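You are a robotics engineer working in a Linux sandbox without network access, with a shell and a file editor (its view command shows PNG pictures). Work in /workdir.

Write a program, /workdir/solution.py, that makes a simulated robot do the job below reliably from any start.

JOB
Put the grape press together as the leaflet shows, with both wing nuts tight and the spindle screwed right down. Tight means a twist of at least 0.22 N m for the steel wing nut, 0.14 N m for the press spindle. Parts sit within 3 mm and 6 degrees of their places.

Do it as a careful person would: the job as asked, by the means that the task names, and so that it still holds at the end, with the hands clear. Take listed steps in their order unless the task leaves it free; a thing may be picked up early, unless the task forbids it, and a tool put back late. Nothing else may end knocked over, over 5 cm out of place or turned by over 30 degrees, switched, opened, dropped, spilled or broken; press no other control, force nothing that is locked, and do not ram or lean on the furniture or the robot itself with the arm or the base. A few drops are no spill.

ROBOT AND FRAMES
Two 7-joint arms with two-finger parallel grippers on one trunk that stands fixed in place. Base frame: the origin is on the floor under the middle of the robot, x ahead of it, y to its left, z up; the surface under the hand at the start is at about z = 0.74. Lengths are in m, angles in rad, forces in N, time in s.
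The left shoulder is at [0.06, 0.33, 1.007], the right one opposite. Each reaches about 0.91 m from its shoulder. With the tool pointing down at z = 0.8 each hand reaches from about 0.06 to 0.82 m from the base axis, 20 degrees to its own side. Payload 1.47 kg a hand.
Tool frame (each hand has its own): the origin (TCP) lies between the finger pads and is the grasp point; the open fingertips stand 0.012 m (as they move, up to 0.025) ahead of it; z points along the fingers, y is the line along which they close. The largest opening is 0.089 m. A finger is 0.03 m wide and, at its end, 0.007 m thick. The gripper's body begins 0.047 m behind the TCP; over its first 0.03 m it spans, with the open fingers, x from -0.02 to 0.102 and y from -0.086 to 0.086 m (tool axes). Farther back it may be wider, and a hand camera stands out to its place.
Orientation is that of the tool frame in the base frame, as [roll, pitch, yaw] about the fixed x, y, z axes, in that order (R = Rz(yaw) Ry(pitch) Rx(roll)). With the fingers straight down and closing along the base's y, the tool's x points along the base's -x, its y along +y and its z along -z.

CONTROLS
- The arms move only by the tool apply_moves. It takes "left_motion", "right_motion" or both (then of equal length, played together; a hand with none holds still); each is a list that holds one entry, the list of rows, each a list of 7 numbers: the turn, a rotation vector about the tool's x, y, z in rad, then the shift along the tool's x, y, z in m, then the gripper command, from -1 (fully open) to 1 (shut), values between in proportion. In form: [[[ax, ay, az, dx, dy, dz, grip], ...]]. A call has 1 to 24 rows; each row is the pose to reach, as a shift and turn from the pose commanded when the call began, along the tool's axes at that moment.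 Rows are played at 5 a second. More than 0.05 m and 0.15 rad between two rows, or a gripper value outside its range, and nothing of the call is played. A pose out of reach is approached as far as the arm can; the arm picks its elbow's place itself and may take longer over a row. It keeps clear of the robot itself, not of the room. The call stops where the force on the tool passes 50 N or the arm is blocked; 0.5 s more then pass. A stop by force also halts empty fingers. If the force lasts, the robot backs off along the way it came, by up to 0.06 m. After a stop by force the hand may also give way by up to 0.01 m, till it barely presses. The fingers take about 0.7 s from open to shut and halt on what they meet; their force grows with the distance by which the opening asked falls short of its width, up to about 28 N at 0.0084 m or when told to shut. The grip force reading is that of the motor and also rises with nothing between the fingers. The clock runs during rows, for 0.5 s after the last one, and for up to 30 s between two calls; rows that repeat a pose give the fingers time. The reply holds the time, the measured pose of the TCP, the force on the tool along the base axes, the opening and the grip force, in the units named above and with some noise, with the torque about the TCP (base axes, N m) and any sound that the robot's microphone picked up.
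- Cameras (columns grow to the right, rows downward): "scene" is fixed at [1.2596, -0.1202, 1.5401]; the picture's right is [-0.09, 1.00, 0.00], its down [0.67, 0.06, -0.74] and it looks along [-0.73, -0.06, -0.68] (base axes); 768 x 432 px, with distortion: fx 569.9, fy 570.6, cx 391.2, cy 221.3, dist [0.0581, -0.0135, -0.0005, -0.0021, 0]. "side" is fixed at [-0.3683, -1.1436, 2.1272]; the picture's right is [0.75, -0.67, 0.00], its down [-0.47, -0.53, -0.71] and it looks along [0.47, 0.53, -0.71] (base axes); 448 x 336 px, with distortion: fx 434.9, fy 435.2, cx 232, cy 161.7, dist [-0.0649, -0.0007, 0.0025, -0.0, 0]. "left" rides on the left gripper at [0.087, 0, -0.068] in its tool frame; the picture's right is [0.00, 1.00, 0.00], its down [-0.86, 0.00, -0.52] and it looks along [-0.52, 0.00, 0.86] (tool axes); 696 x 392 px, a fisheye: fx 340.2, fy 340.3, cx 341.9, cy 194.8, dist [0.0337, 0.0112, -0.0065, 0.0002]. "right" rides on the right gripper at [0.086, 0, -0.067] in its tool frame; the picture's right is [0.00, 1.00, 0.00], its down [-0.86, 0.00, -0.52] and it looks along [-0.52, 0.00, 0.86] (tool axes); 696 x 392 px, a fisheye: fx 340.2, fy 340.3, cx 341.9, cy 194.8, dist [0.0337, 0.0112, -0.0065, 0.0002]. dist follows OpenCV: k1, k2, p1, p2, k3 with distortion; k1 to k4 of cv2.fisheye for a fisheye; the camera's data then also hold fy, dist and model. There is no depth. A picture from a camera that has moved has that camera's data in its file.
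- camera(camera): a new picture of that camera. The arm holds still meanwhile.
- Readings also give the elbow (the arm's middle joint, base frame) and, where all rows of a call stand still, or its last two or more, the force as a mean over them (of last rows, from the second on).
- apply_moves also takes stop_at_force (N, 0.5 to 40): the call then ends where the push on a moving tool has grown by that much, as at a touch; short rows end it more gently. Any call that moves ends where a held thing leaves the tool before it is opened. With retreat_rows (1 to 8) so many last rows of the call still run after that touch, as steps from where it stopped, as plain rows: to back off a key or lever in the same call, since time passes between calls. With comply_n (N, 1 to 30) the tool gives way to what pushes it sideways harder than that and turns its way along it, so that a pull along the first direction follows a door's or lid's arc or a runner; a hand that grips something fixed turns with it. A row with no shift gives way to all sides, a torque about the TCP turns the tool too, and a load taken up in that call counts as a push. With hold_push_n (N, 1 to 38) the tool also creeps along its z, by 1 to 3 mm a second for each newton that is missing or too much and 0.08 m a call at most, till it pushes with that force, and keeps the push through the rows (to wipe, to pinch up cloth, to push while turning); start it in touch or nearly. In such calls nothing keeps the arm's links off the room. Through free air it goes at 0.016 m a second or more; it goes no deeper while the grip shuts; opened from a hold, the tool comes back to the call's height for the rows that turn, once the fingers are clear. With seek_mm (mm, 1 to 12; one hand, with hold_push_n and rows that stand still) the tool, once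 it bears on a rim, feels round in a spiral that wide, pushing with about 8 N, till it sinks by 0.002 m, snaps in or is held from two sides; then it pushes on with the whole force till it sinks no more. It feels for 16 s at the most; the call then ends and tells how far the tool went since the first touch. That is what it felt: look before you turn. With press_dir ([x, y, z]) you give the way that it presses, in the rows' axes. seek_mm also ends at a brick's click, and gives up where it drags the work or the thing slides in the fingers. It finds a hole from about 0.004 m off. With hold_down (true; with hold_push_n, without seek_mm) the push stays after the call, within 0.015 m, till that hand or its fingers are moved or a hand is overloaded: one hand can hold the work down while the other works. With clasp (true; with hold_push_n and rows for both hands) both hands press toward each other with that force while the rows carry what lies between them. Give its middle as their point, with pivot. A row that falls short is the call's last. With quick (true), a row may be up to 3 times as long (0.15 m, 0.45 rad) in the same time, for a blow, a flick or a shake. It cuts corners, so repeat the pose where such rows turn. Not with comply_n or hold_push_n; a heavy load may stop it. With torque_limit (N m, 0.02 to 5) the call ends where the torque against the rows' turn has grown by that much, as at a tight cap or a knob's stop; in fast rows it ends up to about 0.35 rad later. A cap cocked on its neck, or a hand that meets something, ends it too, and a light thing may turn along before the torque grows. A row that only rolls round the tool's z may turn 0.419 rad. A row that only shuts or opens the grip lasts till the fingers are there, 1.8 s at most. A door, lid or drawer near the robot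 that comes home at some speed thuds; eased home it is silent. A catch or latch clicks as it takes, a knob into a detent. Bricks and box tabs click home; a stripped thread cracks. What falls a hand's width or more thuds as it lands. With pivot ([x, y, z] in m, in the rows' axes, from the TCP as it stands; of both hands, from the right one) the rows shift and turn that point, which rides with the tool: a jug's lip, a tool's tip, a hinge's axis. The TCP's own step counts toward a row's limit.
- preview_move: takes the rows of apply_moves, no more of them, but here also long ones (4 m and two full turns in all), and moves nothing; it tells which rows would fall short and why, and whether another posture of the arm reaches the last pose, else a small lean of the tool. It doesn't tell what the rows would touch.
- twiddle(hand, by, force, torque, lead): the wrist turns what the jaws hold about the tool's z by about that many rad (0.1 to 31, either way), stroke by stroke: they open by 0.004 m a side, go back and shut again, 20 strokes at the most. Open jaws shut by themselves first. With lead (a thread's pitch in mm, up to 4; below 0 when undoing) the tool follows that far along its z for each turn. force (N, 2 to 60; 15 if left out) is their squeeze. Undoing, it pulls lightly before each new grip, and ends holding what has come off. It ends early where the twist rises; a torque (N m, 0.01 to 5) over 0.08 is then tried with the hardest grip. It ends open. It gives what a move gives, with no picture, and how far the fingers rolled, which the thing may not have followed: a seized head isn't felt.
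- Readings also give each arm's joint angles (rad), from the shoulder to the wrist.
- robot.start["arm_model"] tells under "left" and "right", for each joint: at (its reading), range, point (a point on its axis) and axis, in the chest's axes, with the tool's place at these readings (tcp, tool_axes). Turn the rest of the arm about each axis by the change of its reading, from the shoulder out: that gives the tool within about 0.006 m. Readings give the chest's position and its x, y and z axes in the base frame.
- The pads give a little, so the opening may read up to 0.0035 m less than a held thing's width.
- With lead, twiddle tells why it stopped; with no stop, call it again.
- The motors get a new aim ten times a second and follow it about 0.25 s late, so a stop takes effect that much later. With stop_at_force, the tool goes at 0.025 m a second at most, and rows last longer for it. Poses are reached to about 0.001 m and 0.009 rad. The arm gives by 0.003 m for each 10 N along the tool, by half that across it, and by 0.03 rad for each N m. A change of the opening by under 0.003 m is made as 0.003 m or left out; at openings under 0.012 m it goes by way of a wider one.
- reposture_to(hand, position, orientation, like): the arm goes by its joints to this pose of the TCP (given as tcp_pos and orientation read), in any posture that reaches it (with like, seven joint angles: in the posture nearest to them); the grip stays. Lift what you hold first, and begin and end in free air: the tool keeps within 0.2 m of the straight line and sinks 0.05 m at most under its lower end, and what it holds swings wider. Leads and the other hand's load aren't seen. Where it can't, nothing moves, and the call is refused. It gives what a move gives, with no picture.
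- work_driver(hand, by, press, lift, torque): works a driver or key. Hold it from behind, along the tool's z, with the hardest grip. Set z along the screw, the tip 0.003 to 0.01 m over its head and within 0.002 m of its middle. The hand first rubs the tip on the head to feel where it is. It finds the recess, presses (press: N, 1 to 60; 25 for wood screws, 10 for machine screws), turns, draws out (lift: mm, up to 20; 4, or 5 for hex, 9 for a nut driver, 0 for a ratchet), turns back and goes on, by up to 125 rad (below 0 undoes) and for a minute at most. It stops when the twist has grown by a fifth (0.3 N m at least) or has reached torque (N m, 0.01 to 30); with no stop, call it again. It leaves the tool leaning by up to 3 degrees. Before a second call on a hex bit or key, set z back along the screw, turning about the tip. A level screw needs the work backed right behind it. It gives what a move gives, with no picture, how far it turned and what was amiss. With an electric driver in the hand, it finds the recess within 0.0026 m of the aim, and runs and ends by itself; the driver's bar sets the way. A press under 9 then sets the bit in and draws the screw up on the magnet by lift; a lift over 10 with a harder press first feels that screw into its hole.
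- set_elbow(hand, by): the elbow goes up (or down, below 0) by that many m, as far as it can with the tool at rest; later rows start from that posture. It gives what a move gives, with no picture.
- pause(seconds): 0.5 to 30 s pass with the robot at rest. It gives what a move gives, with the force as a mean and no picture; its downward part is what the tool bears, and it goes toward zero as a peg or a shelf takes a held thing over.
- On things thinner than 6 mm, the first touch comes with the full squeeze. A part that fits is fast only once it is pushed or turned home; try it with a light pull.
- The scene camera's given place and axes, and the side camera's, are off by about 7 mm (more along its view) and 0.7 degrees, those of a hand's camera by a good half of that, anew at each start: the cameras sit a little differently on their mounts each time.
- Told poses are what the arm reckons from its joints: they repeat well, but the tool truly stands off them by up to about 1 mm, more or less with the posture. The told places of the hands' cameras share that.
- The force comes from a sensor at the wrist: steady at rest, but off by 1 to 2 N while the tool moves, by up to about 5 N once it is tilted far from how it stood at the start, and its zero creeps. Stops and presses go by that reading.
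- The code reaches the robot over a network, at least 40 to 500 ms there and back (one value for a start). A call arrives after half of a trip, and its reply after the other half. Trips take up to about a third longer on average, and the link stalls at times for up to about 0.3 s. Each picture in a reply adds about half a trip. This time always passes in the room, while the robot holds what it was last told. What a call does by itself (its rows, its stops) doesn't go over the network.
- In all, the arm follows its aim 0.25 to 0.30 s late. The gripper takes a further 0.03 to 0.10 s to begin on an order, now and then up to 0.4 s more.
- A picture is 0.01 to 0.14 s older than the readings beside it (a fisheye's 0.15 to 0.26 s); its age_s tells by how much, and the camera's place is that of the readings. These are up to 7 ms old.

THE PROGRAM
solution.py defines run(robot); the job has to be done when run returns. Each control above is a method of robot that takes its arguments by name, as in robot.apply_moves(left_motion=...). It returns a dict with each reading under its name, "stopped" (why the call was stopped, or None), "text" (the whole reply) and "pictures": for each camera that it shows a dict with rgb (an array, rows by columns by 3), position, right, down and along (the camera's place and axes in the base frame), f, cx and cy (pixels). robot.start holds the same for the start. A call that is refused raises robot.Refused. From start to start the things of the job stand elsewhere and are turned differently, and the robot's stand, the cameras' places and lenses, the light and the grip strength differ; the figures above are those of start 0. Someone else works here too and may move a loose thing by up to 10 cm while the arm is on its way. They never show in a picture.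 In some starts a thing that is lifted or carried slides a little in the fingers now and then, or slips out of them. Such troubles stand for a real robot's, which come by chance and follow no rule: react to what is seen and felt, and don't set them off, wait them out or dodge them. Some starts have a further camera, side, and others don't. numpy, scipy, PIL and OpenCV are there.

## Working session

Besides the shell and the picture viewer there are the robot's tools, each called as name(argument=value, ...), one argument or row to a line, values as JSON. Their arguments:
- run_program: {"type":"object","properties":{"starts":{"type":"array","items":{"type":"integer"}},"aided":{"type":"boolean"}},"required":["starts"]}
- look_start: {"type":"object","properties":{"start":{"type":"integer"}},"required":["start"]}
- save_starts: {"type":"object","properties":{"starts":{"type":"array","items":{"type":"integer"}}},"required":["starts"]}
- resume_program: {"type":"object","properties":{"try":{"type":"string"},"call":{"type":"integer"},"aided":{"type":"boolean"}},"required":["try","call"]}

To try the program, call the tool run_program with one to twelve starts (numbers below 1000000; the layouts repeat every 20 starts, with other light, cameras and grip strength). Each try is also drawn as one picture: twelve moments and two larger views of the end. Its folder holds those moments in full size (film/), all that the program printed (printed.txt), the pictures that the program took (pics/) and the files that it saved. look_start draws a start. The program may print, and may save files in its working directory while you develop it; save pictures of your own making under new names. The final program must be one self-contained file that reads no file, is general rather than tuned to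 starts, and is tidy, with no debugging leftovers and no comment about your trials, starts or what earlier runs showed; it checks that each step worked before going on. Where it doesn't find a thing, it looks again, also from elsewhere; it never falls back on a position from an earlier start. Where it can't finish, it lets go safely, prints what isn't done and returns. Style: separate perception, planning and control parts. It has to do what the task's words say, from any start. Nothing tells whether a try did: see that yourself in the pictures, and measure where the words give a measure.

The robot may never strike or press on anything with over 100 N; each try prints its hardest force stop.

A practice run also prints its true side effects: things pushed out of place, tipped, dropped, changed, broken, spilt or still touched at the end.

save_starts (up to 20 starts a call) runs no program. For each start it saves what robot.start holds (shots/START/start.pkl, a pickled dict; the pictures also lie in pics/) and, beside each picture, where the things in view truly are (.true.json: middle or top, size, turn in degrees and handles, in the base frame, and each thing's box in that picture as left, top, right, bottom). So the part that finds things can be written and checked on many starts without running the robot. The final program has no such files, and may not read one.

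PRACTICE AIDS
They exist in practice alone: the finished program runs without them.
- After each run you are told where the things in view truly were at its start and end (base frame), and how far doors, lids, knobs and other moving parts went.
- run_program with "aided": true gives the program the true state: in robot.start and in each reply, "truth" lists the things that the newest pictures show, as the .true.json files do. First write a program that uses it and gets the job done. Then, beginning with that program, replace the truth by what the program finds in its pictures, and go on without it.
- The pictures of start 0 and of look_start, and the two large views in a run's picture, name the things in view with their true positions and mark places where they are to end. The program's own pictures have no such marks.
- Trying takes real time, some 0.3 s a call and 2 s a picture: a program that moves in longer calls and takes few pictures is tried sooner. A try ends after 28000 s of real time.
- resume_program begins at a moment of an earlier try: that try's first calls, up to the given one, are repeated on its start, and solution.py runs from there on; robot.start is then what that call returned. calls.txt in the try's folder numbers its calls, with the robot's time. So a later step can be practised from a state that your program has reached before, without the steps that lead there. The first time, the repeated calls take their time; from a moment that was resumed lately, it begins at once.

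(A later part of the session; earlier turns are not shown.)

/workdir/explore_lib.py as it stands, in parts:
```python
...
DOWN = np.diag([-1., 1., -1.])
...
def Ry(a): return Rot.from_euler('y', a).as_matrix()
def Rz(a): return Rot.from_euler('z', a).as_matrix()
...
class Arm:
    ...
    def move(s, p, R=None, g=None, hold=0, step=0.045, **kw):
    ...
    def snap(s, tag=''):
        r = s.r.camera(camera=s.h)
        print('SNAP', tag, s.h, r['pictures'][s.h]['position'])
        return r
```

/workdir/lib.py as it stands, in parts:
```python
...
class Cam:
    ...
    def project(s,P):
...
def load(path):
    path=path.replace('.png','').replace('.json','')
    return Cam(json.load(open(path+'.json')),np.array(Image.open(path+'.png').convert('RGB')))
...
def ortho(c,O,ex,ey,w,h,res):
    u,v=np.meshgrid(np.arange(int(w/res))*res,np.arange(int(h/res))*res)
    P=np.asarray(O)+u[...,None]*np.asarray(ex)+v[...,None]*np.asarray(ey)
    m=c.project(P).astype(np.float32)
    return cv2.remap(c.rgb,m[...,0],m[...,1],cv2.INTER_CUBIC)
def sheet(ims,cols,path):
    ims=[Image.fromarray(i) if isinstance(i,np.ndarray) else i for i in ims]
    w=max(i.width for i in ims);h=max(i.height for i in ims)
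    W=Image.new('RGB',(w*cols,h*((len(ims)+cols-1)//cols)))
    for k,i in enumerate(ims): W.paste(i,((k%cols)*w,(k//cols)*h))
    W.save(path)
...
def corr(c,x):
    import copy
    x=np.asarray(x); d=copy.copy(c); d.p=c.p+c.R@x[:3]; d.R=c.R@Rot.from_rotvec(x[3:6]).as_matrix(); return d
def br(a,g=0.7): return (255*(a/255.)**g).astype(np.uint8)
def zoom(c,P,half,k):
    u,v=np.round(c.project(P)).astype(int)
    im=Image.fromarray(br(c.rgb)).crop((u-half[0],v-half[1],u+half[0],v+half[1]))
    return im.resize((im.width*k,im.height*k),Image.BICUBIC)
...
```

View /workdir/v/a.png

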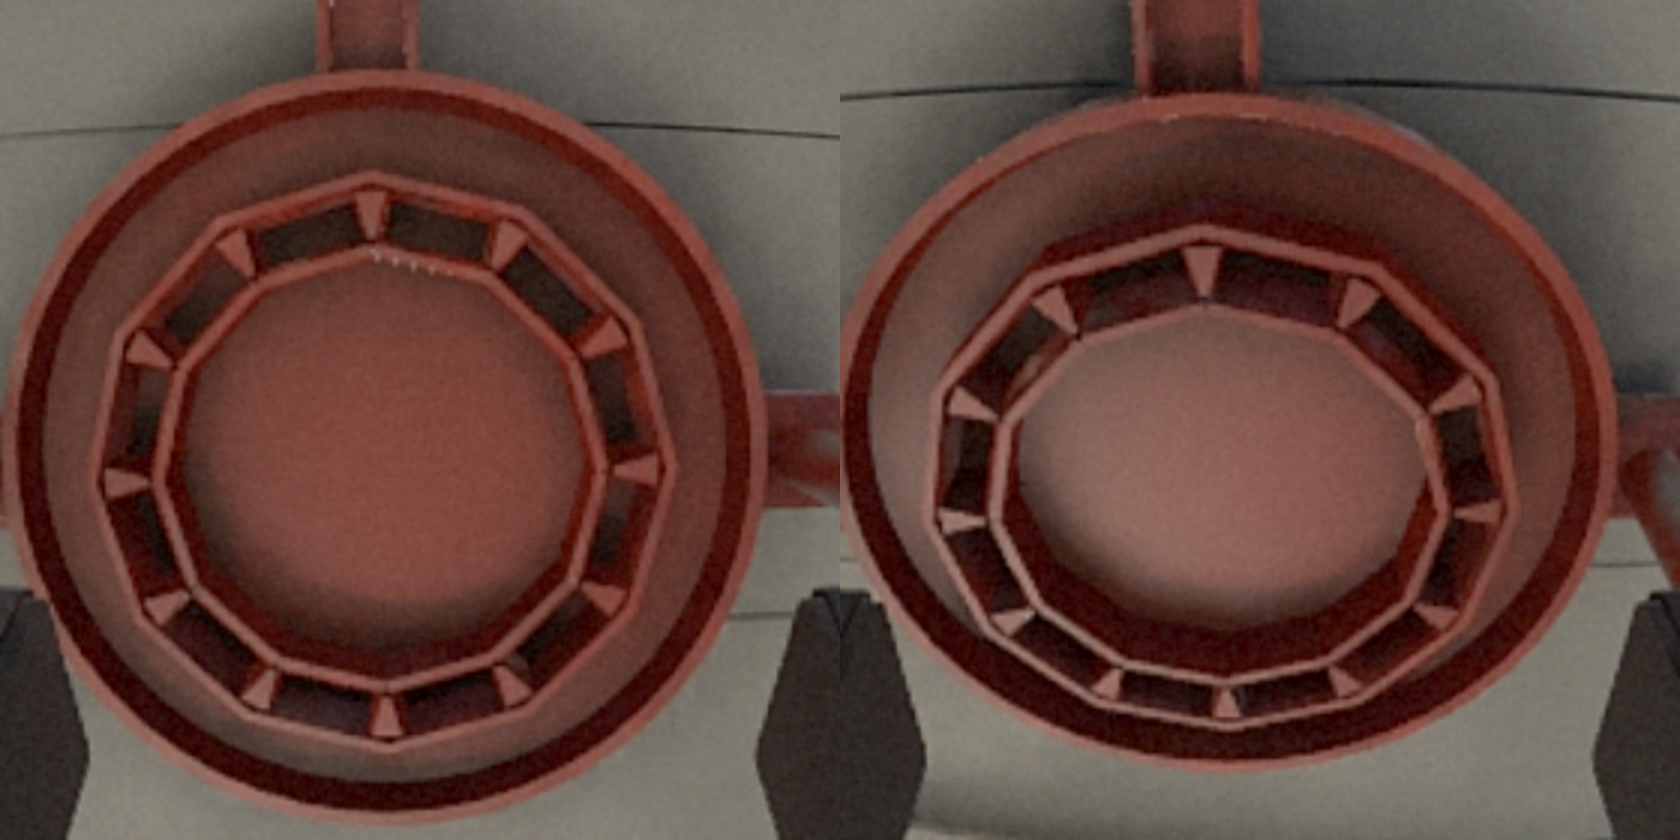

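```bash
cd /workdir; cat >> lib.py <<'EOF'
def fingermask(c):
    m=np.ones(c.rgb.shape[:2],np.uint8)
    cv2.fillPoly(m,[np.array([(40,392),(110,325),(175,235),(235,235),(250,300),(230,372),(465,372),(445,300),(460,235),(520,235),(585,325),(650,392)])],0)
    return m
def avgtop(Cs,xy,z,w,h,res,yaw=0):
    ex=np.array([-np.sin(yaw),np.cos(yaw),0]);ey=np.array([np.cos(yaw),np.sin(yaw),0])
    u,v=np.meshgrid(np.arange(int(round(w/res)))*res-w/2,np.arange(int(round(h/res)))*res-h/2)
    P=np.array([xy[0],xy[1],z])+u[...,None]*ex+v[...,None]*ey
    S=0;N=0
    for c in Cs:
        m=c.project(P).astype(np.float32)
        k=cv2.remap(fingermask(c).astype(np.float32),m[...,0],m[...,1],cv2.INTER_LINEAR)[...,None]/np.linalg.norm(P-c.p,axis=-1)[...,None]**2
        S=S+k*cv2.remap(c.rgb.astype(np.float32),m[...,0],m[...,1],cv2.INTER_CUBIC);N=N+k
    return np.clip(S/(N+1e-9),0,255)
def sweep(Cs,xy,zs,w,h,r0=0,r1=9):
    o=[]
    for z in zs:
        m=cv2.GaussianBlur(avgtop(Cs,xy,z,w,h,0.0005),(0,0),0.8)
        u,v=np.meshgrid(np.arange(m.shape[1])*0.0005-w/2,np.arange(m.shape[0])*0.0005-h/2); r=np.hypot(u,v)
        gy,gx=np.gradient(m,axis=(0,1)); o.append((gx**2+gy**2).sum(2)[(r>=r0)&(r<r1)].mean())
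    o=np.array(o); pk=[i for i in range(1,len(o)-1) if o[i]>o[i-1] and o[i]>o[i+1]]
    return [(round(float(zs[i]+(zs[1]-zs[0])*0.5*(o[i-1]-o[i+1])/(o[i-1]-2*o[i]+o[i+1])),4),round(float(o[i]),1)) for i in pk]
def grid(a,res,step=0.01):
    im=Image.fromarray(br(a)); d=ImageDraw.Draw(im); w,h=im.size
    for i in range(-30,31):
        for j in range(-30,31):
            x,y=w/2+i*step/res,h/2+j*step/res; d.line((x-2,y,x+2,y),fill=(0,255,255) if (i or j) else (255,255,0)); d.line((x,y-2,x,y+2),fill=(0,255,255) if (i or j) else (255,255,0))
    return im
EOF
python3 - <<'EOF'
from lib import *
G=json.load(open('v/g5.json'));X=json.load(open('v/cal0.json'))
g=lambda *ks:[corr(load(f),X['right' if 'right' in f else 'left']) for k in ks for f in G[k]]
A=g('base','post','rack','nuts')
print('table',sweep(A,(0.48,-0.30),np.arange(0.73,0.75,0.001),0.05,0.06), sweep(A,(0.65,-0.50),np.arange(0.73,0.75,0.001),0.05,0.06))
print('stave',sweep(g('rack','post'),(0.513,-0.436),np.arange(0.745,0.85,0.001),0.14,0.11))
print('yoke',sweep(g('yoke','base'),(0.391,-0.185),np.arange(0.745,0.77,0.001),0.25,0.04))
B=g('base','post')
a=avgtop(B,(0.567,-0.19),0.7886,0.16,0.16,0.0002)
b=avgtop(B,(0.567,-0.19),0.7695,0.16,0.16,0.0002)
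sheet([grid(a,0.0002),grid(b,0.0002)],2,'v/a.png')
EOF
```

```text
table [(0.7311, 2.7), (0.7403, 16.6)] [(0.7402, 19.5)]
stave [(0.7469, 6.1), (0.7522, 5.9), (0.7613, 7.0), (0.7748, 17.0), (0.7881, 8.5), (0.7977, 8.4), (0.8044, 8.4), (0.8115, 9.4), (0.8153, 9.5), (0.8192, 9.7), (0.8292, 10.5), (0.8373, 11.9), (0.8437, 11.0), (0.8478, 10.8)]
yoke [(0.7568, 13.9)]
```

View /workdir/v/a.png

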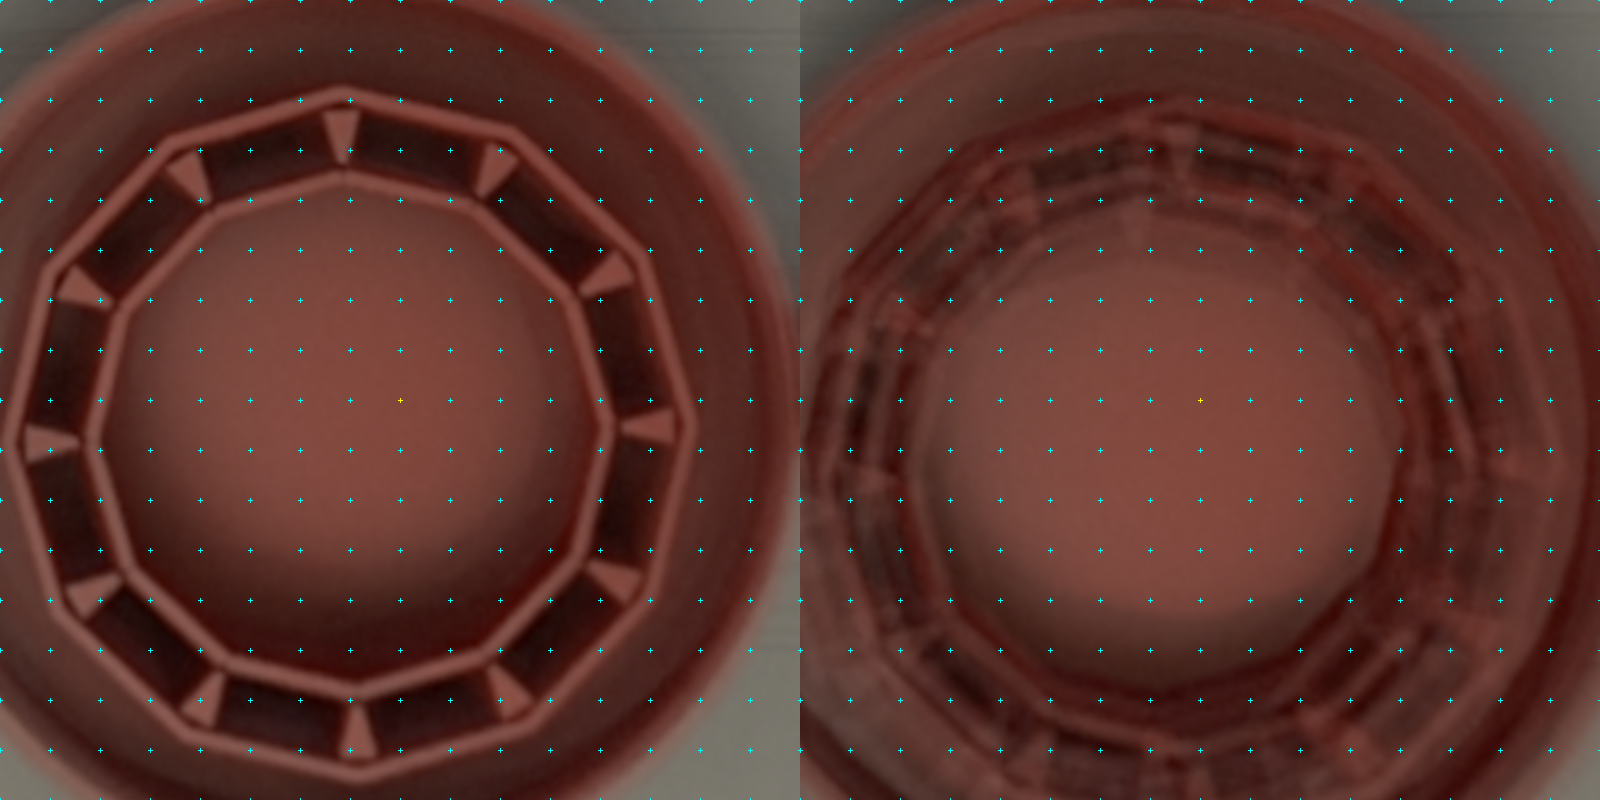

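```bash
cd /workdir; python3 - <<'EOF'
from lib import *
G=json.load(open('v/g5.json'));X=json.load(open('v/cal0.json'))
g=lambda *ks:[corr(load(f),X['right' if 'right' in f else 'left']) for k in ks for f in G[k]]
B=g('base','post')
for y in (-0.308,-0.092):
    print('post',sweep(B,(0.574+(0.003 if y<-0.2 else -0.003),y),np.arange(0.76,0.92,0.001),0.03,0.03))
N=g('nuts','spindle','post')
print('nut',sweep(N,(0.645,-0.435),np.arange(0.738,0.76,0.001),0.06,0.06),sweep(N,(0.705,-0.37),np.arange(0.738,0.76,0.001),0.06,0.06))
S=g('spindle','nuts','post','rack')
print('stand',sweep(S,(0.725,-0.585),np.arange(0.74,0.83,0.001),0.04,0.04))
Y=g('yoke')+B[:2]
print('yoke hub',sweep(Y,(0.391,-0.185),np.arange(0.745,0.77,0.001),0.04,0.04),'end',sweep(Y,(0.389,-0.293),np.arange(0.745,0.77,0.001),0.03,0.03))
ims=[grid(avgtop(N[:2],(0.645,-0.435),0.7495,0.08,0.08,0.0002),0.0002),grid(avgtop(N[:2],(0.705,-0.37),0.7495,0.08,0.08,0.0002),0.0002),
 grid(avgtop(Y,(0.391,-0.185),0.762,0.08,0.08,0.0002),0.0002),grid(avgtop(Y,(0.389,-0.293),0.757,0.08,0.08,0.0002),0.0002)]
c=g('spindle')[1]
ims+=[zoom(N[0],[0.645,-0.435,0.75],(50,50),4),zoom(N[1],[0.705,-0.37,0.75],(50,50),4),zoom(c,[0.645,-0.435,0.75],(40,40),5),zoom(g('post')[0],[0.577,-0.308,0.88],(50,50),4)]
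ims+=[zoom(c,[0.69,-0.63,0.75],(50,50),4),zoom(c,[0.70,-0.575,0.75],(50,50),4),zoom(g('post')[1],[0.577,-0.308,0.885],(50,50),4),zoom(g('rack')[0],[0.577,-0.308,0.88],(50,50),4)]
sheet(ims,4,'v/a.png')
EOF
```

```text
post [(0.7607, 9.9), (0.7711, 12.6), (0.7819, 12.0), (0.7961, 9.7), (0.8506, 99.4), (0.8869, 21.9), (0.905, 52.6), (0.9125, 71.1), (0.9181, 55.2)]
post [(0.7613, 6.9), (0.7735, 15.2), (0.7807, 15.1), (0.7883, 10.4), (0.7975, 12.5), (0.8064, 12.7), (0.8118, 12.5), (0.8192, 12.0), (0.8341, 17.2), (0.8392, 19.6), (0.8439, 18.1), (0.849, 34.9), (0.8531, 17.8), (0.8572, 16.9), (0.8635, 17.7), (0.8994, 44.2)]
nut [(0.7519, 70.3)] [(0.7514, 51.7)]
stand [(0.7438, 9.8), (0.7532, 10.4), (0.7744, 10.7), (0.8149, 65.1)]
yoke hub [(0.7623, 22.1)] end [(0.7565, 35.4)]
```

View /workdir/v/a.png

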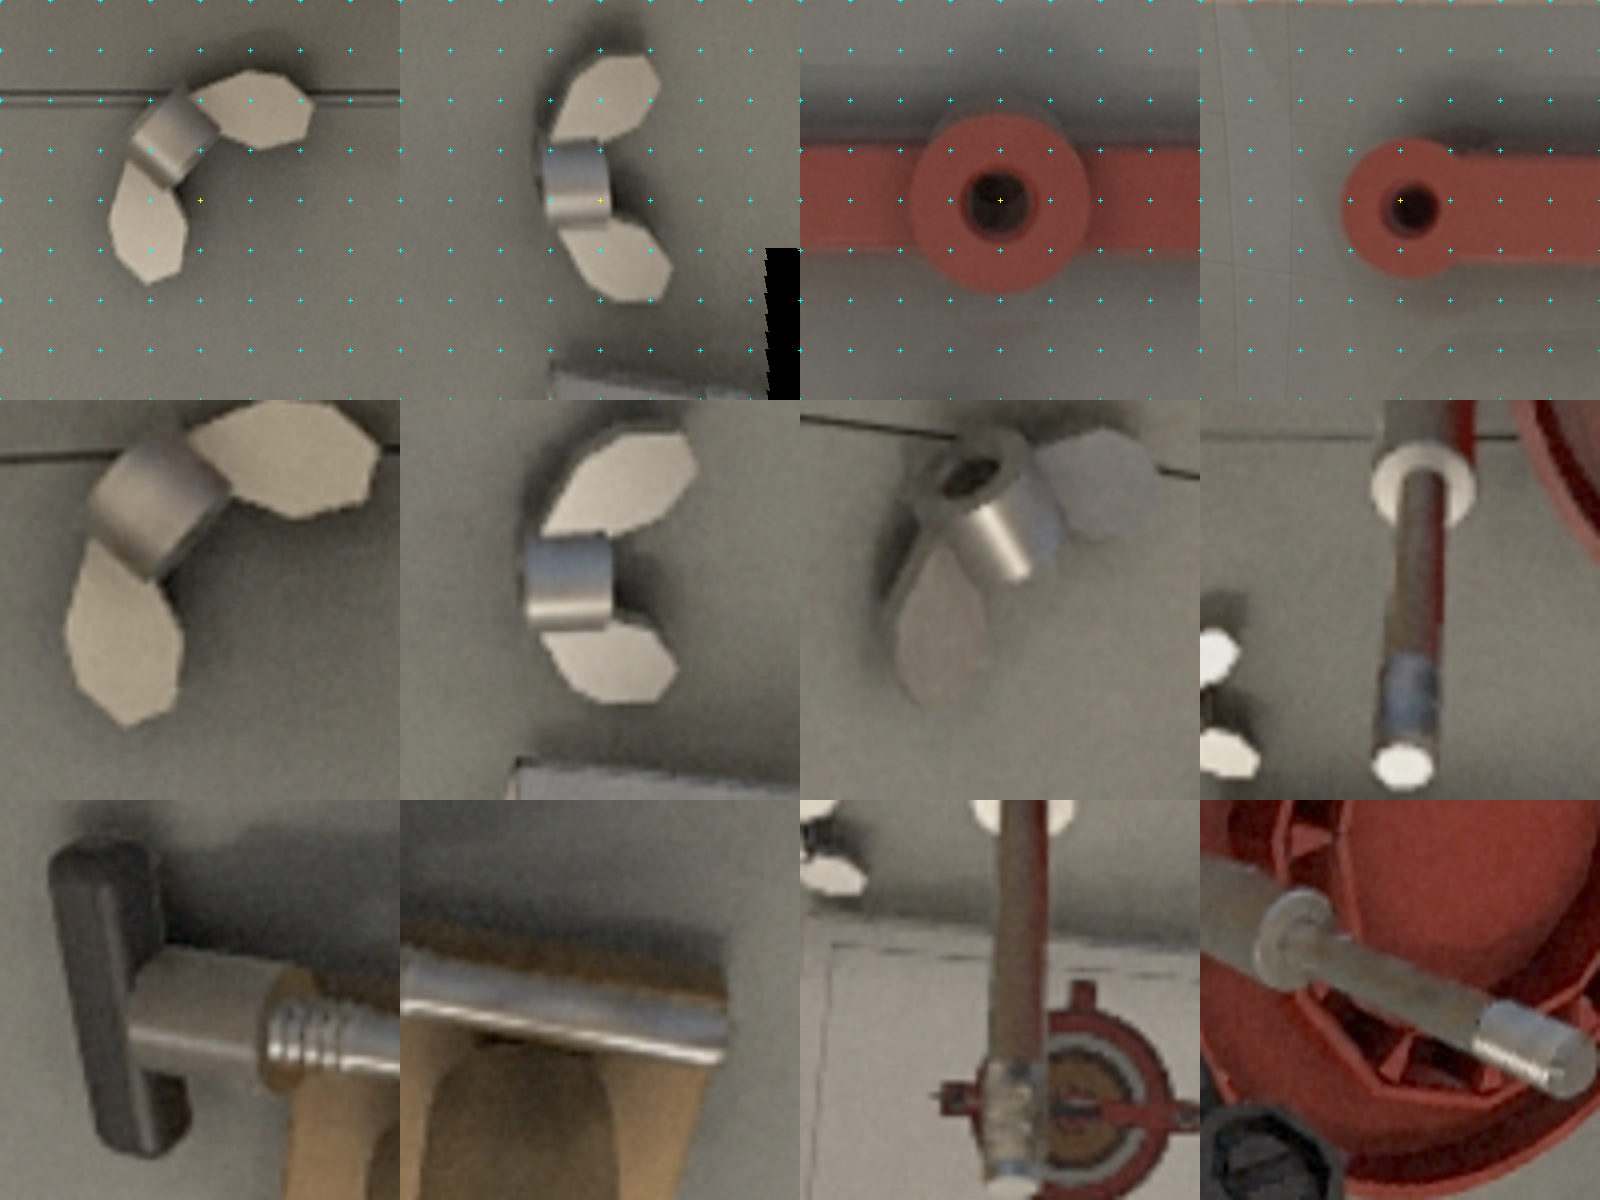

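```bash
cd /workdir
cat explore_lib.py > solution.py; cat >> solution.py <<'EOF'
def run(robot):
    L, R = Arm(robot, 'left'), Arm(robot, 'right')
    print([t['name'] for t in robot.start.get('truth', [])])
    R.move([0.66,-0.45,0.95]); r = R.snap('t'); print(r.keys(), [t['name'] for t in r.get('truth', [])])
    R.move([0.42,-0.2,1.1]); R.move([0.42,-0.18,1.1], Rz(0.7)@Ry(-1.0)@DOWN, hold=2)
    for yaw, gs in ((0.7,(-1,0,0.77,1)),(0.7+np.pi/2,(-1,1)),(0.7+np.pi,(-1,1))):
        for g in gs:
            r = L.move([0.535,-0.05,1.02], Rz(yaw)@DOWN, g=g, hold=6); print(r['left_joint angles'], r['left_grip_force'], r['left_orientation']); R.snap('grip'); L.snap('own')
    pv = robot.preview_move(left_motion=[[[0,0,0,0.3,0,0,-1.],[0,0,0,0.5,0.3,0,-1.]]]); print(pv)
    pv = robot.preview_move(left_motion=[[[0,0,0,0,0,0.1,-1.]]]); print(pv)
    L.move([0.4,0.3,1.05], Rz(2.0)@DOWN)
    R.move([0.45,-0.25,1.05], DOWN)
    for p in ([0.45,-0.25,1.0],[0.65,-0.05,1.0],[0.3,-0.1,1.0],[0.3,-0.5,1.0],[0.6,-0.6,1.0],[0.45,-0.25,1.0]):
        r = R.move(p, DOWN); print(r['right_joint angles'], r['right_elbow'])
        for yaw in (-1.5,-3,-4.5,-3,-1.5,0):
            r = R.move(p, Rz(yaw)@DOWN)
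            if yaw in (-4.5, 0): print(yaw, r['right_joint angles'], r['right_elbow'], r["right joints allow a turn about the tool's z of"])
EOF
```

```text
(no output)
```

run_program(
  starts=[0],
  aided=true,
)

```text
start 0: the program ran to its end; ended at 172 s after 74 calls; force stops 0; side effects: none; picture: runs/006_start0/film.png
truly, at the start (base frame, m): oak stave middle [0.385, 0.109, 0.796], turned -86.0 degrees; oak stave middle [0.389, 0.061, 0.796], turned -86.0 degrees; oak stave middle [0.392, 0.013, 0.796], turned -86.0 degrees; oak stave middle [0.445, 0.113, 0.796], turned -86.0 degrees; oak stave middle [0.449, 0.065, 0.796], turned -86.0 degrees; oak stave middle [0.452, 0.017, 0.796], turned -86.0 degrees; oak stave middle [0.495, -0.383, 0.796], turned -103.0 degrees; oak stave middle [0.484, -0.429, 0.796], turned -103.0 degrees; oak stave middle [0.473, -0.476, 0.796], turned -103.0 degrees; oak stave middle [0.554, -0.397, 0.796], turned -103.0 degrees; oak stave middle [0.542, -0.443, 0.796], turned -103.0 degrees; oak stave middle [0.531, -0.49, 0.796], turned -103.0 degrees; pressing plate middle [0.593, 0.241, 0.773], turned 109.0 degrees; basket hoop middle [0.618, 0.059, 0.748], turned -89.0 degrees; press yoke middle [0.391, -0.185, 0.751], turned -91.0 degrees; brass collar middle [0.767, -0.475, 0.755], turned -53.0 degrees
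truly, at the end (base frame, m): oak stave middle [0.385, 0.109, 0.796], turned -86.0 degrees; oak stave middle [0.389, 0.061, 0.796], turned -86.0 degrees; oak stave middle [0.392, 0.013, 0.796], turned -86.0 degrees; oak stave middle [0.445, 0.113, 0.796], turned -86.0 degrees; oak stave middle [0.449, 0.065, 0.796], turned -86.0 degrees; oak stave middle [0.452, 0.017, 0.796], turned -86.0 degrees; oak stave middle [0.495, -0.383, 0.796], turned -103.0 degrees; oak stave middle [0.484, -0.429, 0.796], turned -103.0 degrees; oak stave middle [0.473, -0.476, 0.796], turned -103.0 degrees; oak stave middle [0.554, -0.397, 0.796], turned -103.0 degrees; oak stave middle [0.542, -0.443, 0.796], turned -103.0 degrees; oak stave middle [0.531, -0.49, 0.796], turned -103.0 degrees; pressing plate middle [0.593, 0.241, 0.773], turned 109.0 degrees; basket hoop middle [0.618, 0.059, 0.748], turned -89.0 degrees; press yoke middle [0.391, -0.185, 0.751], turned -91.0 degrees; brass collar middle [0.767, -0.475, 0.755], turned -53.0 degrees
.1] [-0.002 -0.     0.002] F [0.1, 0.1, 0.2] w 0.0888 None []
right t 130.5 p [ 0.3001 -0.4994  0.9999] err [ 0.1  0.6 -0.1] [ 0.002 -0.005 -0.004] F [0.2, 0.1, 0.1] w 0.0888 None []
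0 [1.34, -1.803, -0.686, 2.344, -1.045, 2.342, -2.494] [0.025, -0.6241, 0.9789] [6.283, -0.698]
right t 132.9 p [ 0.5995 -0.6006  1.0002] err [-0.5 -0.6  0.2] [-0.002  0.002  0.001] F [-0.3, 0.0, 0.7] w 0.0888 None []
[2.007, -1.435, -1.042, 1.236, -1.611, 2.115, -3.014] [0.2221, -0.5709, 1.073]
right t 135.9 p [ 0.6003 -0.6004  1.    ] err [ 0.3 -0.4  0. ] [-0.001 -0.001 -0.   ] F [0.2, 0.0, 0.1] w 0.0888 None []
right t 138.9 p [ 0.6004 -0.6001  1.0003] err [ 0.4 -0.1  0.3] [0.    0.    0.002] F [0.3, 0.0, 0.2] w 0.0888 None []
right t 142.0 p [ 0.6    -0.6004  1.0001] err [ 0.  -0.4  0.1] [0.002 0.    0.005] F [0.2, 0.0, 0.1] w 0.0888 None []
-4.5 [2.032, -1.477, -0.979, 1.241, -1.682, 2.159, 1.487] [0.2279, -0.569, 1.064] [1.571, -4.538]
right t 145.0 p [ 0.6003 -0.5998  0.9998] err [ 0.3  0.2 -0.2] [0.    0.    0.001] F [0.7, 0.2, 0.0] w 0.0888 None []
right t 148.0 p [ 0.6004 -0.6     1.0001] err [0.4 0.  0.1] [ 0.    -0.    -0.002] F [0.2, -0.1, 0.1] w 0.0888 None []
right t 151.0 p [ 0.6003 -0.6001  0.9995] err [ 0.3 -0.1 -0.5] [ 0.     0.002 -0.   ] F [0.1, 0.0, 0.0] w 0.0888 None []
0 [2.005, -1.428, -1.054, 1.234, -1.602, 2.107, -3.014] [0.2221, -0.5712, 1.0741] [6.109, 0.0]
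right t 153.6 p [ 0.4497 -0.2495  0.9997] err [-0.3  0.5 -0.3] [0.002 0.    0.002] F [0.2, 0.1, -0.4] w 0.0888 None []
[2.121, -1.518, -0.937, 2.084, -1.176, 2.084, -1.953] [0.2481, -0.556, 1.0529]
right t 156.6 p [ 0.4508 -0.2501  1.0005] err [ 0.8 -0.1  0.5] [0.002 0.    0.003] F [0.1, -0.1, 0.0] w 0.0888 None []
right t 159.6 p [ 0.4503 -0.2493  0.9999] err [ 0.3  0.7 -0.1] [-0.003 -0.004  0.004] F [0.3, 0.4, 0.0] w 0.0888 None []
right t 162.7 p [ 0.451  -0.2499  1.0004] err [1.  0.1 0.4] [-0.001  0.004  0.005] F [0.2, -0.1, 0.0] w 0.0888 None []
-4.5 [1.609, -0.749, -1.093, 2.164, -0.66, 1.424, 2.133] [0.1141, -0.51, 1.238] [1.222, -5.585]
right t 165.7 p [ 0.4506 -0.2499  0.9999] err [ 0.6  0.1 -0.1] [-0.     0.    -0.005] F [-0.1, -0.3, 0.0] w 0.0888 None []
right t 168.7 p [ 0.4507 -0.2496  1.0004] err [0.7 0.4 0.4] [-0.001  0.004 -0.004] F [0.3, -0.1, 0.1] w 0.0888 None []
right t 171.7 p [ 0.4504 -0.2501  1.0004] err [ 0.4 -0.1  0.4] [-0.006  0.004 -0.002] F [0.4, -0.1, 0.1] w 0.0888 None []
0 [2.124, -1.527, -0.934, 2.079, -1.176, 2.089, -1.96] [0.2491, -0.5559, 1.051] [5.76, -1.222]
```

```bash
cd /workdir; grep -v "None \[\]" runs/006_start0/printed.txt | grep -v SNAP | cut -c1-420 | head -52 | sed 's/oak stave/os/g'; python3 - <<'EOF'
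from lib import *
fs=sorted(glob.glob('runs/006_start0/pics/*_right.png'))[2:]
print(fs)
sheet([Image.fromarray(br(load(f).rgb)).rotate(180).crop((150,0,550,392)) for f in fs],4,'v/a.png')
EOF
```

```text
['os', 'os', 'os', 'os', 'os', 'os', 'os', 'os', 'os', 'os', 'os', 'os', 'pressing plate', 'basket hoop', 'press yoke', 'brass collar']
dict_keys(['stopped', 'text', 'taken', 'truth', 'pictures']) ['os', 'os', 'os', 'os', 'os', 'os', 'os', 'os', 'os', 'os', 'os', 'os', 'pressing plate', 'basket hoop', 'press yoke', 'brass collar']
right t 8.5 p [ 0.4197 -0.1796  1.1004] err [-0.3  0.4  0.4] [0.005 0.    0.001] F [0.0, 0.1, 0.2] w 0.0888 None [('left_mean force', [0.02, -0.07, -0.16]), ('right_mean force', [0.14, -0.04, 0.44])]
left t 11.7 p [ 0.5346 -0.0499  1.02  ] err [-0.4  0.1  0. ] [ 0.001 -0.005  0.   ] F [0.0, -0.2, 0.0] w 0.0888 None [('left_mean force', [0.0, -0.23, -0.08]), ('right_mean force', [-0.05, -0.07, 0.09])]
[0.625, 0.48, 0.073, 1.246, -0.038, 1.417, -1.745] 0.0 [-3.141, 0.005, -2.442]
left t 15.2 p [ 0.5346 -0.0499  1.02  ] err [-0.4  0.1  0. ] [ 0.001 -0.005  0.   ] F [-0.1, -0.1, -0.2] w 0.0443 None [('left_mean force', [0.02, -0.2, -0.2]), ('right_mean force', [-0.04, -0.11, 0.04])]
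[0.625, 0.48, 0.073, 1.246, -0.038, 1.417, -1.745] 0.1 [-3.141, 0.005, -2.442]
left t 18.6 p [ 0.5346 -0.0499  1.02  ] err [-0.4  0.1  0. ] [ 0.001 -0.005  0.   ] F [0.3, -0.2, -0.3] w 0.0105 None [('left_mean force', [0.05, -0.24, -0.23]), ('right_mean force', [-0.03, -0.11, 0.02])]
[0.625, 0.48, 0.073, 1.246, -0.038, 1.417, -1.745] 0.0 [-3.141, 0.005, -2.442]
left t 21.9 p [ 0.5346 -0.0499  1.02  ] err [-0.4  0.1  0. ] [ 0.001 -0.005  0.   ] F [-0.1, -0.2, -0.1] w 0.0 None [('left_mean force', [0.05, -0.3, -0.22]), ('right_mean force', [-0.01, -0.1, 0.05])]
[0.625, 0.48, 0.073, 1.246, -0.038, 1.417, -1.745] 21.2 [-3.141, 0.005, -2.442]
left t 27.1 p [ 0.535  -0.0496  1.0198] err [ 0.   0.4 -0.2] [-0.002  0.002  0.002] F [0.1, -0.2, -0.2] w 0.0888 None [('left_mean force', [0.0, -0.08, -0.03]), ('right_mean force', [-0.05, -0.11, 0.06])]
[0.761, 0.482, -0.126, 1.248, 0.059, 1.415, -0.23] 0.1 [3.14, -0.002, -0.873]
left t 30.8 p [ 0.535  -0.0496  1.0198] err [ 0.   0.4 -0.2] [-0.002  0.002  0.002] F [-0.1, -0.1, -0.2] w 0.0 None [('left_mean force', [-0.05, -0.06, -0.06]), ('right_mean force', [-0.04, -0.12, 0.03])]
[0.761, 0.48, -0.126, 1.248, 0.059, 1.415, -0.23] 22.3 [3.14, -0.002, -0.873]
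left t 36.1 p [ 0.5351 -0.0499  1.0205] err [0.1 0.1 0.5] [-0.004  0.    -0.002] F [-0.2, -0.2, 0.1] w 0.0888 None [('left_mean force', [-0.19, -0.14, -0.06]), ('right_mean force', [-0.03, -0.09, 0.12])]
[0.944, 0.504, -0.391, 1.244, 0.188, 1.426, 1.272] 0.0 [3.138, 0.0, 0.702]
left t 39.7 p [ 0.5351 -0.05    1.0204] err [0.1 0.  0.4] [-0.004  0.    -0.002] F [-0.1, -0.2, 0.1] w 0.0 None [('left_mean force', [-0.16, -0.13, -0.04]), ('right_mean force', [-0.04, -0.09, 0.09])]
[0.944, 0.504, -0.391, 1.244, 0.188, 1.426, 1.272] 22.6 [3.138, 0.0, 0.702]
{'stopped': None, 'text': 'left hand would fall short: row 1, 2 (row 1: the arm is stretched; short by 0.11 m and 0.0 rad; no clear posture reaches the last pose from here)', 'left hand would fall short': 'row 1, 2 (row 1: the arm is stretched; short by 0.11 m and 0.0 rad; no clear posture reaches the last pose from here)', 'truth': [{'name': 'os', 'centre': [0.385, 0.109, 0.796], 'size': [0.024, 0.01, 0.085],
{'stopped': None, 'text': 'every row is in reach', 'every row is in reach': '', 'truth': [{'name': 'os', 'centre': [0.385, 0.109, 0.796], 'size': [0.024, 0.01, 0.085], 'yaw': -86.0, 'tilt': 0, 'foot_top_z': [0.754, 0.839]}, {'name': 'os', 'centre': [0.389, 0.061, 0.796], 'size': [0.024, 0.01, 0.085], 'yaw': -86.0, 'tilt': 0, 'foot_top_z': [0.754, 0.839]}, {'name': 'os', 'centre': [0.392, 0.013, 0
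[1.606, -0.75, -1.091, 2.166, -0.656, 1.422, -2.377] [0.1131, -0.51, 1.238]
-4.5 [0.771, -0.302, -0.51, 2.215, -0.157, 1.194, 1.698] [0.047, -0.3789, 1.2999] [1.396, -5.585]
0 [1.592, -0.735, -1.087, 2.169, -0.644, 1.41, -2.382] [0.1099, -0.507, 1.241] [5.934, -1.047]
[3.056, -1.122, -1.606, 0.876, -1.192, 1.82, -2.304] [0.3282, -0.3001, 1.133]
-4.5 [3.061, -1.11, -1.627, 0.878, -1.176, 1.817, 2.197] [0.3269, -0.299, 1.1341] [0.873, -5.236]
0 [3.06, -1.131, -1.59, 0.874, -1.21, 1.833, -2.307] [0.329, -0.299, 1.1311] [5.236, -0.698]
[2.215, -1.168, -0.93, 2.328, -0.843, 1.698, -1.553] [0.248, -0.5109, 1.151]
-4.5 [1.253, -0.539, -0.407, 2.402, -0.216, 1.248, 2.33] [0.0461, -0.44, 1.2827] [0.873, -6.283]
0 [2.213, -1.169, -0.932, 2.327, -0.843, 1.696, -1.56] [0.2482, -0.5109, 1.15] [5.411, -1.92]
[1.337, -1.799, -0.693, 2.342, -1.042, 2.337, -2.492] [0.0251, -0.6239, 0.9801]
-4.5 [0.464, -0.974, -0.759, 2.459, -0.609, 1.517, 1.375] [-0.121, -0.4611, 1.2029] [3.84, -5.236]
0 [1.34, -1.803, -0.686, 2.344, -1.045, 2.342, -2.494] [0.025, -0.6241, 0.9789] [6.283, -0.698]
[2.007, -1.435, -1.042, 1.236, -1.611, 2.115, -3.014] [0.2221, -0.5709, 1.073]
-4.5 [2.032, -1.477, -0.979, 1.241, -1.682, 2.159, 1.487] [0.2279, -0.569, 1.064] [1.571, -4.538]
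0 [2.005, -1.428, -1.054, 1.234, -1.602, 2.107, -3.014] [0.2221, -0.5712, 1.0741] [6.109, 0.0]
[2.121, -1.518, -0.937, 2.084, -1.176, 2.084, -1.953] [0.2481, -0.556, 1.0529]
-4.5 [1.609, -0.749, -1.093, 2.164, -0.66, 1.424, 2.133] [0.1141, -0.51, 1.238] [1.222, -5.585]
0 [2.124, -1.527, -0.934, 2.079, -1.176, 2.089, -1.96] [0.2491, -0.5559, 1.051] [5.76, -1.222]
['runs/006_start0/pics/008_right.png', 'runs/006_start0/pics/011_right.png', 'runs/006_start0/pics/015_right.png', 'runs/006_start0/pics/018_right.png', 'runs/006_start0/pics/022_right.png', 'runs/006_start0/pics/025_right.png', 'runs/006_start0/pics/029_right.png', 'runs/006_start0/pics/032_right.png']
```

View /workdir/v/a.png

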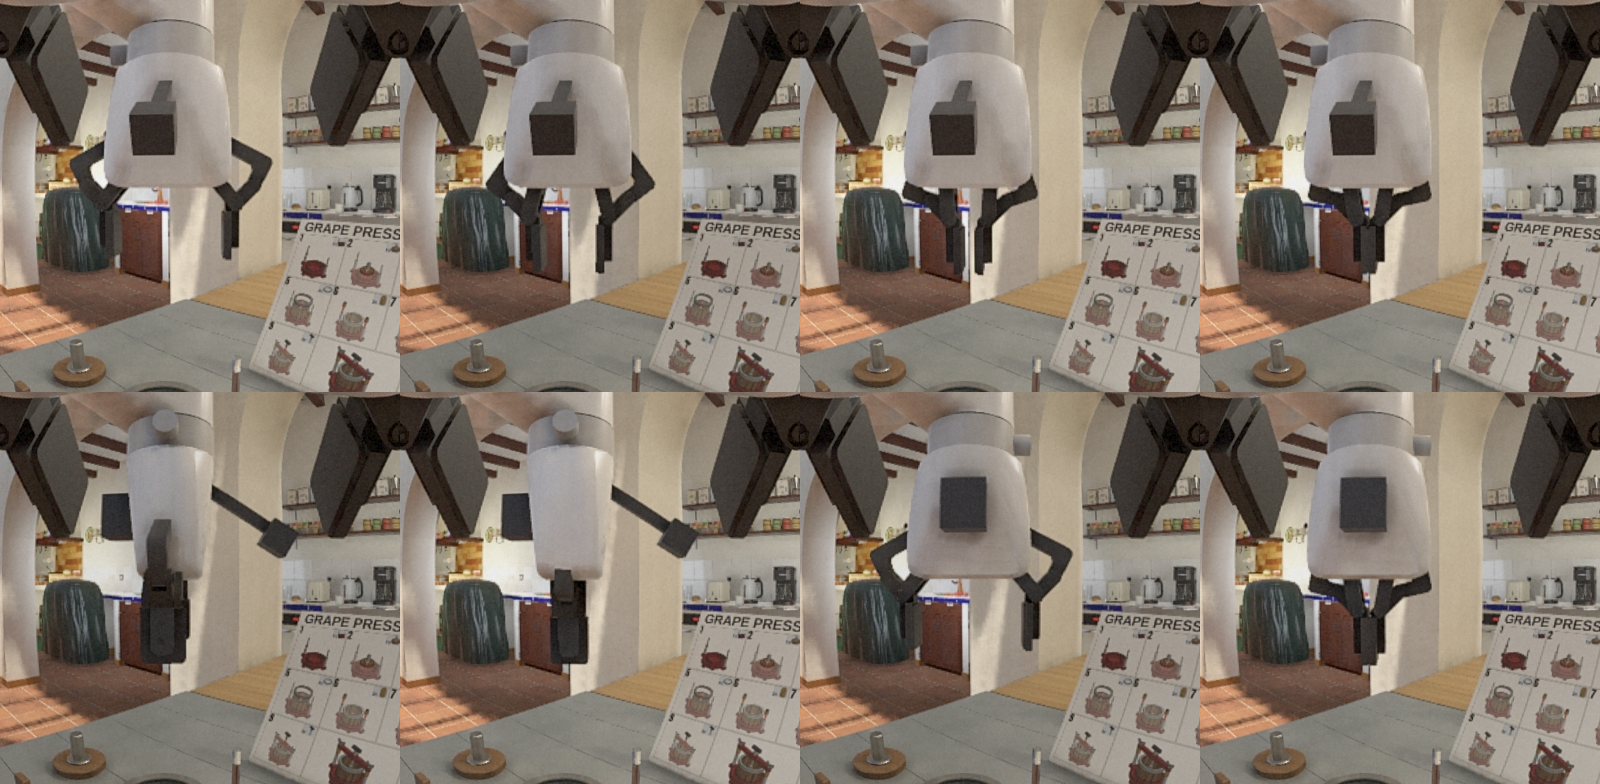

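```bash
cd /workdir; python3 - <<'EOF'
from lib import *
X=json.load(open('v/cal0.json'))
fs=sorted(glob.glob('runs/006_start0/pics/*_right.png'))[2:]
C=[corr(load(f),X['right']) for f in fs]
DOWN=np.diag([-1.,1,-1]); Rz=lambda a:Rot.from_euler('z',a).as_matrix()
p=np.array([0.535,-0.05,1.02]); ims=[]
res=0.0004
def pic(c,yaw,ax,x0=0):
    R=Rz(yaw)@DOWN; e=R[:,ax]
    a=ortho(c,p-e*0.11-R[:,2]*0.22+R[:,1-ax]*x0,e,R[:,2],0.22,0.26,res)
    im=Image.fromarray(br(a,0.55)); d=ImageDraw.Draw(im)
    for i in range(-11,12):
        for j in range(-22,5):
            x,y=(0.11+i*0.01)/res,(0.22+j*0.01)/res; col=(255,255,0) if (i%5==0 and j%5==0) else (0,255,255)
            d.line((x-1,y,x+1,y),fill=col); d.line((x,y-1,x,y+1),fill=col)
    return im
ims=[pic(C[6],0.7+np.pi,1),pic(C[1],0.7,1),pic(C[2],0.7,1),pic(C[7],0.7+np.pi,1),pic(C[4],0.7+np.pi/2,0),pic(C[5],0.7+np.pi/2,0)]
sheet(ims,3,'v/a.png')
EOF
```

```text
(no output)
```

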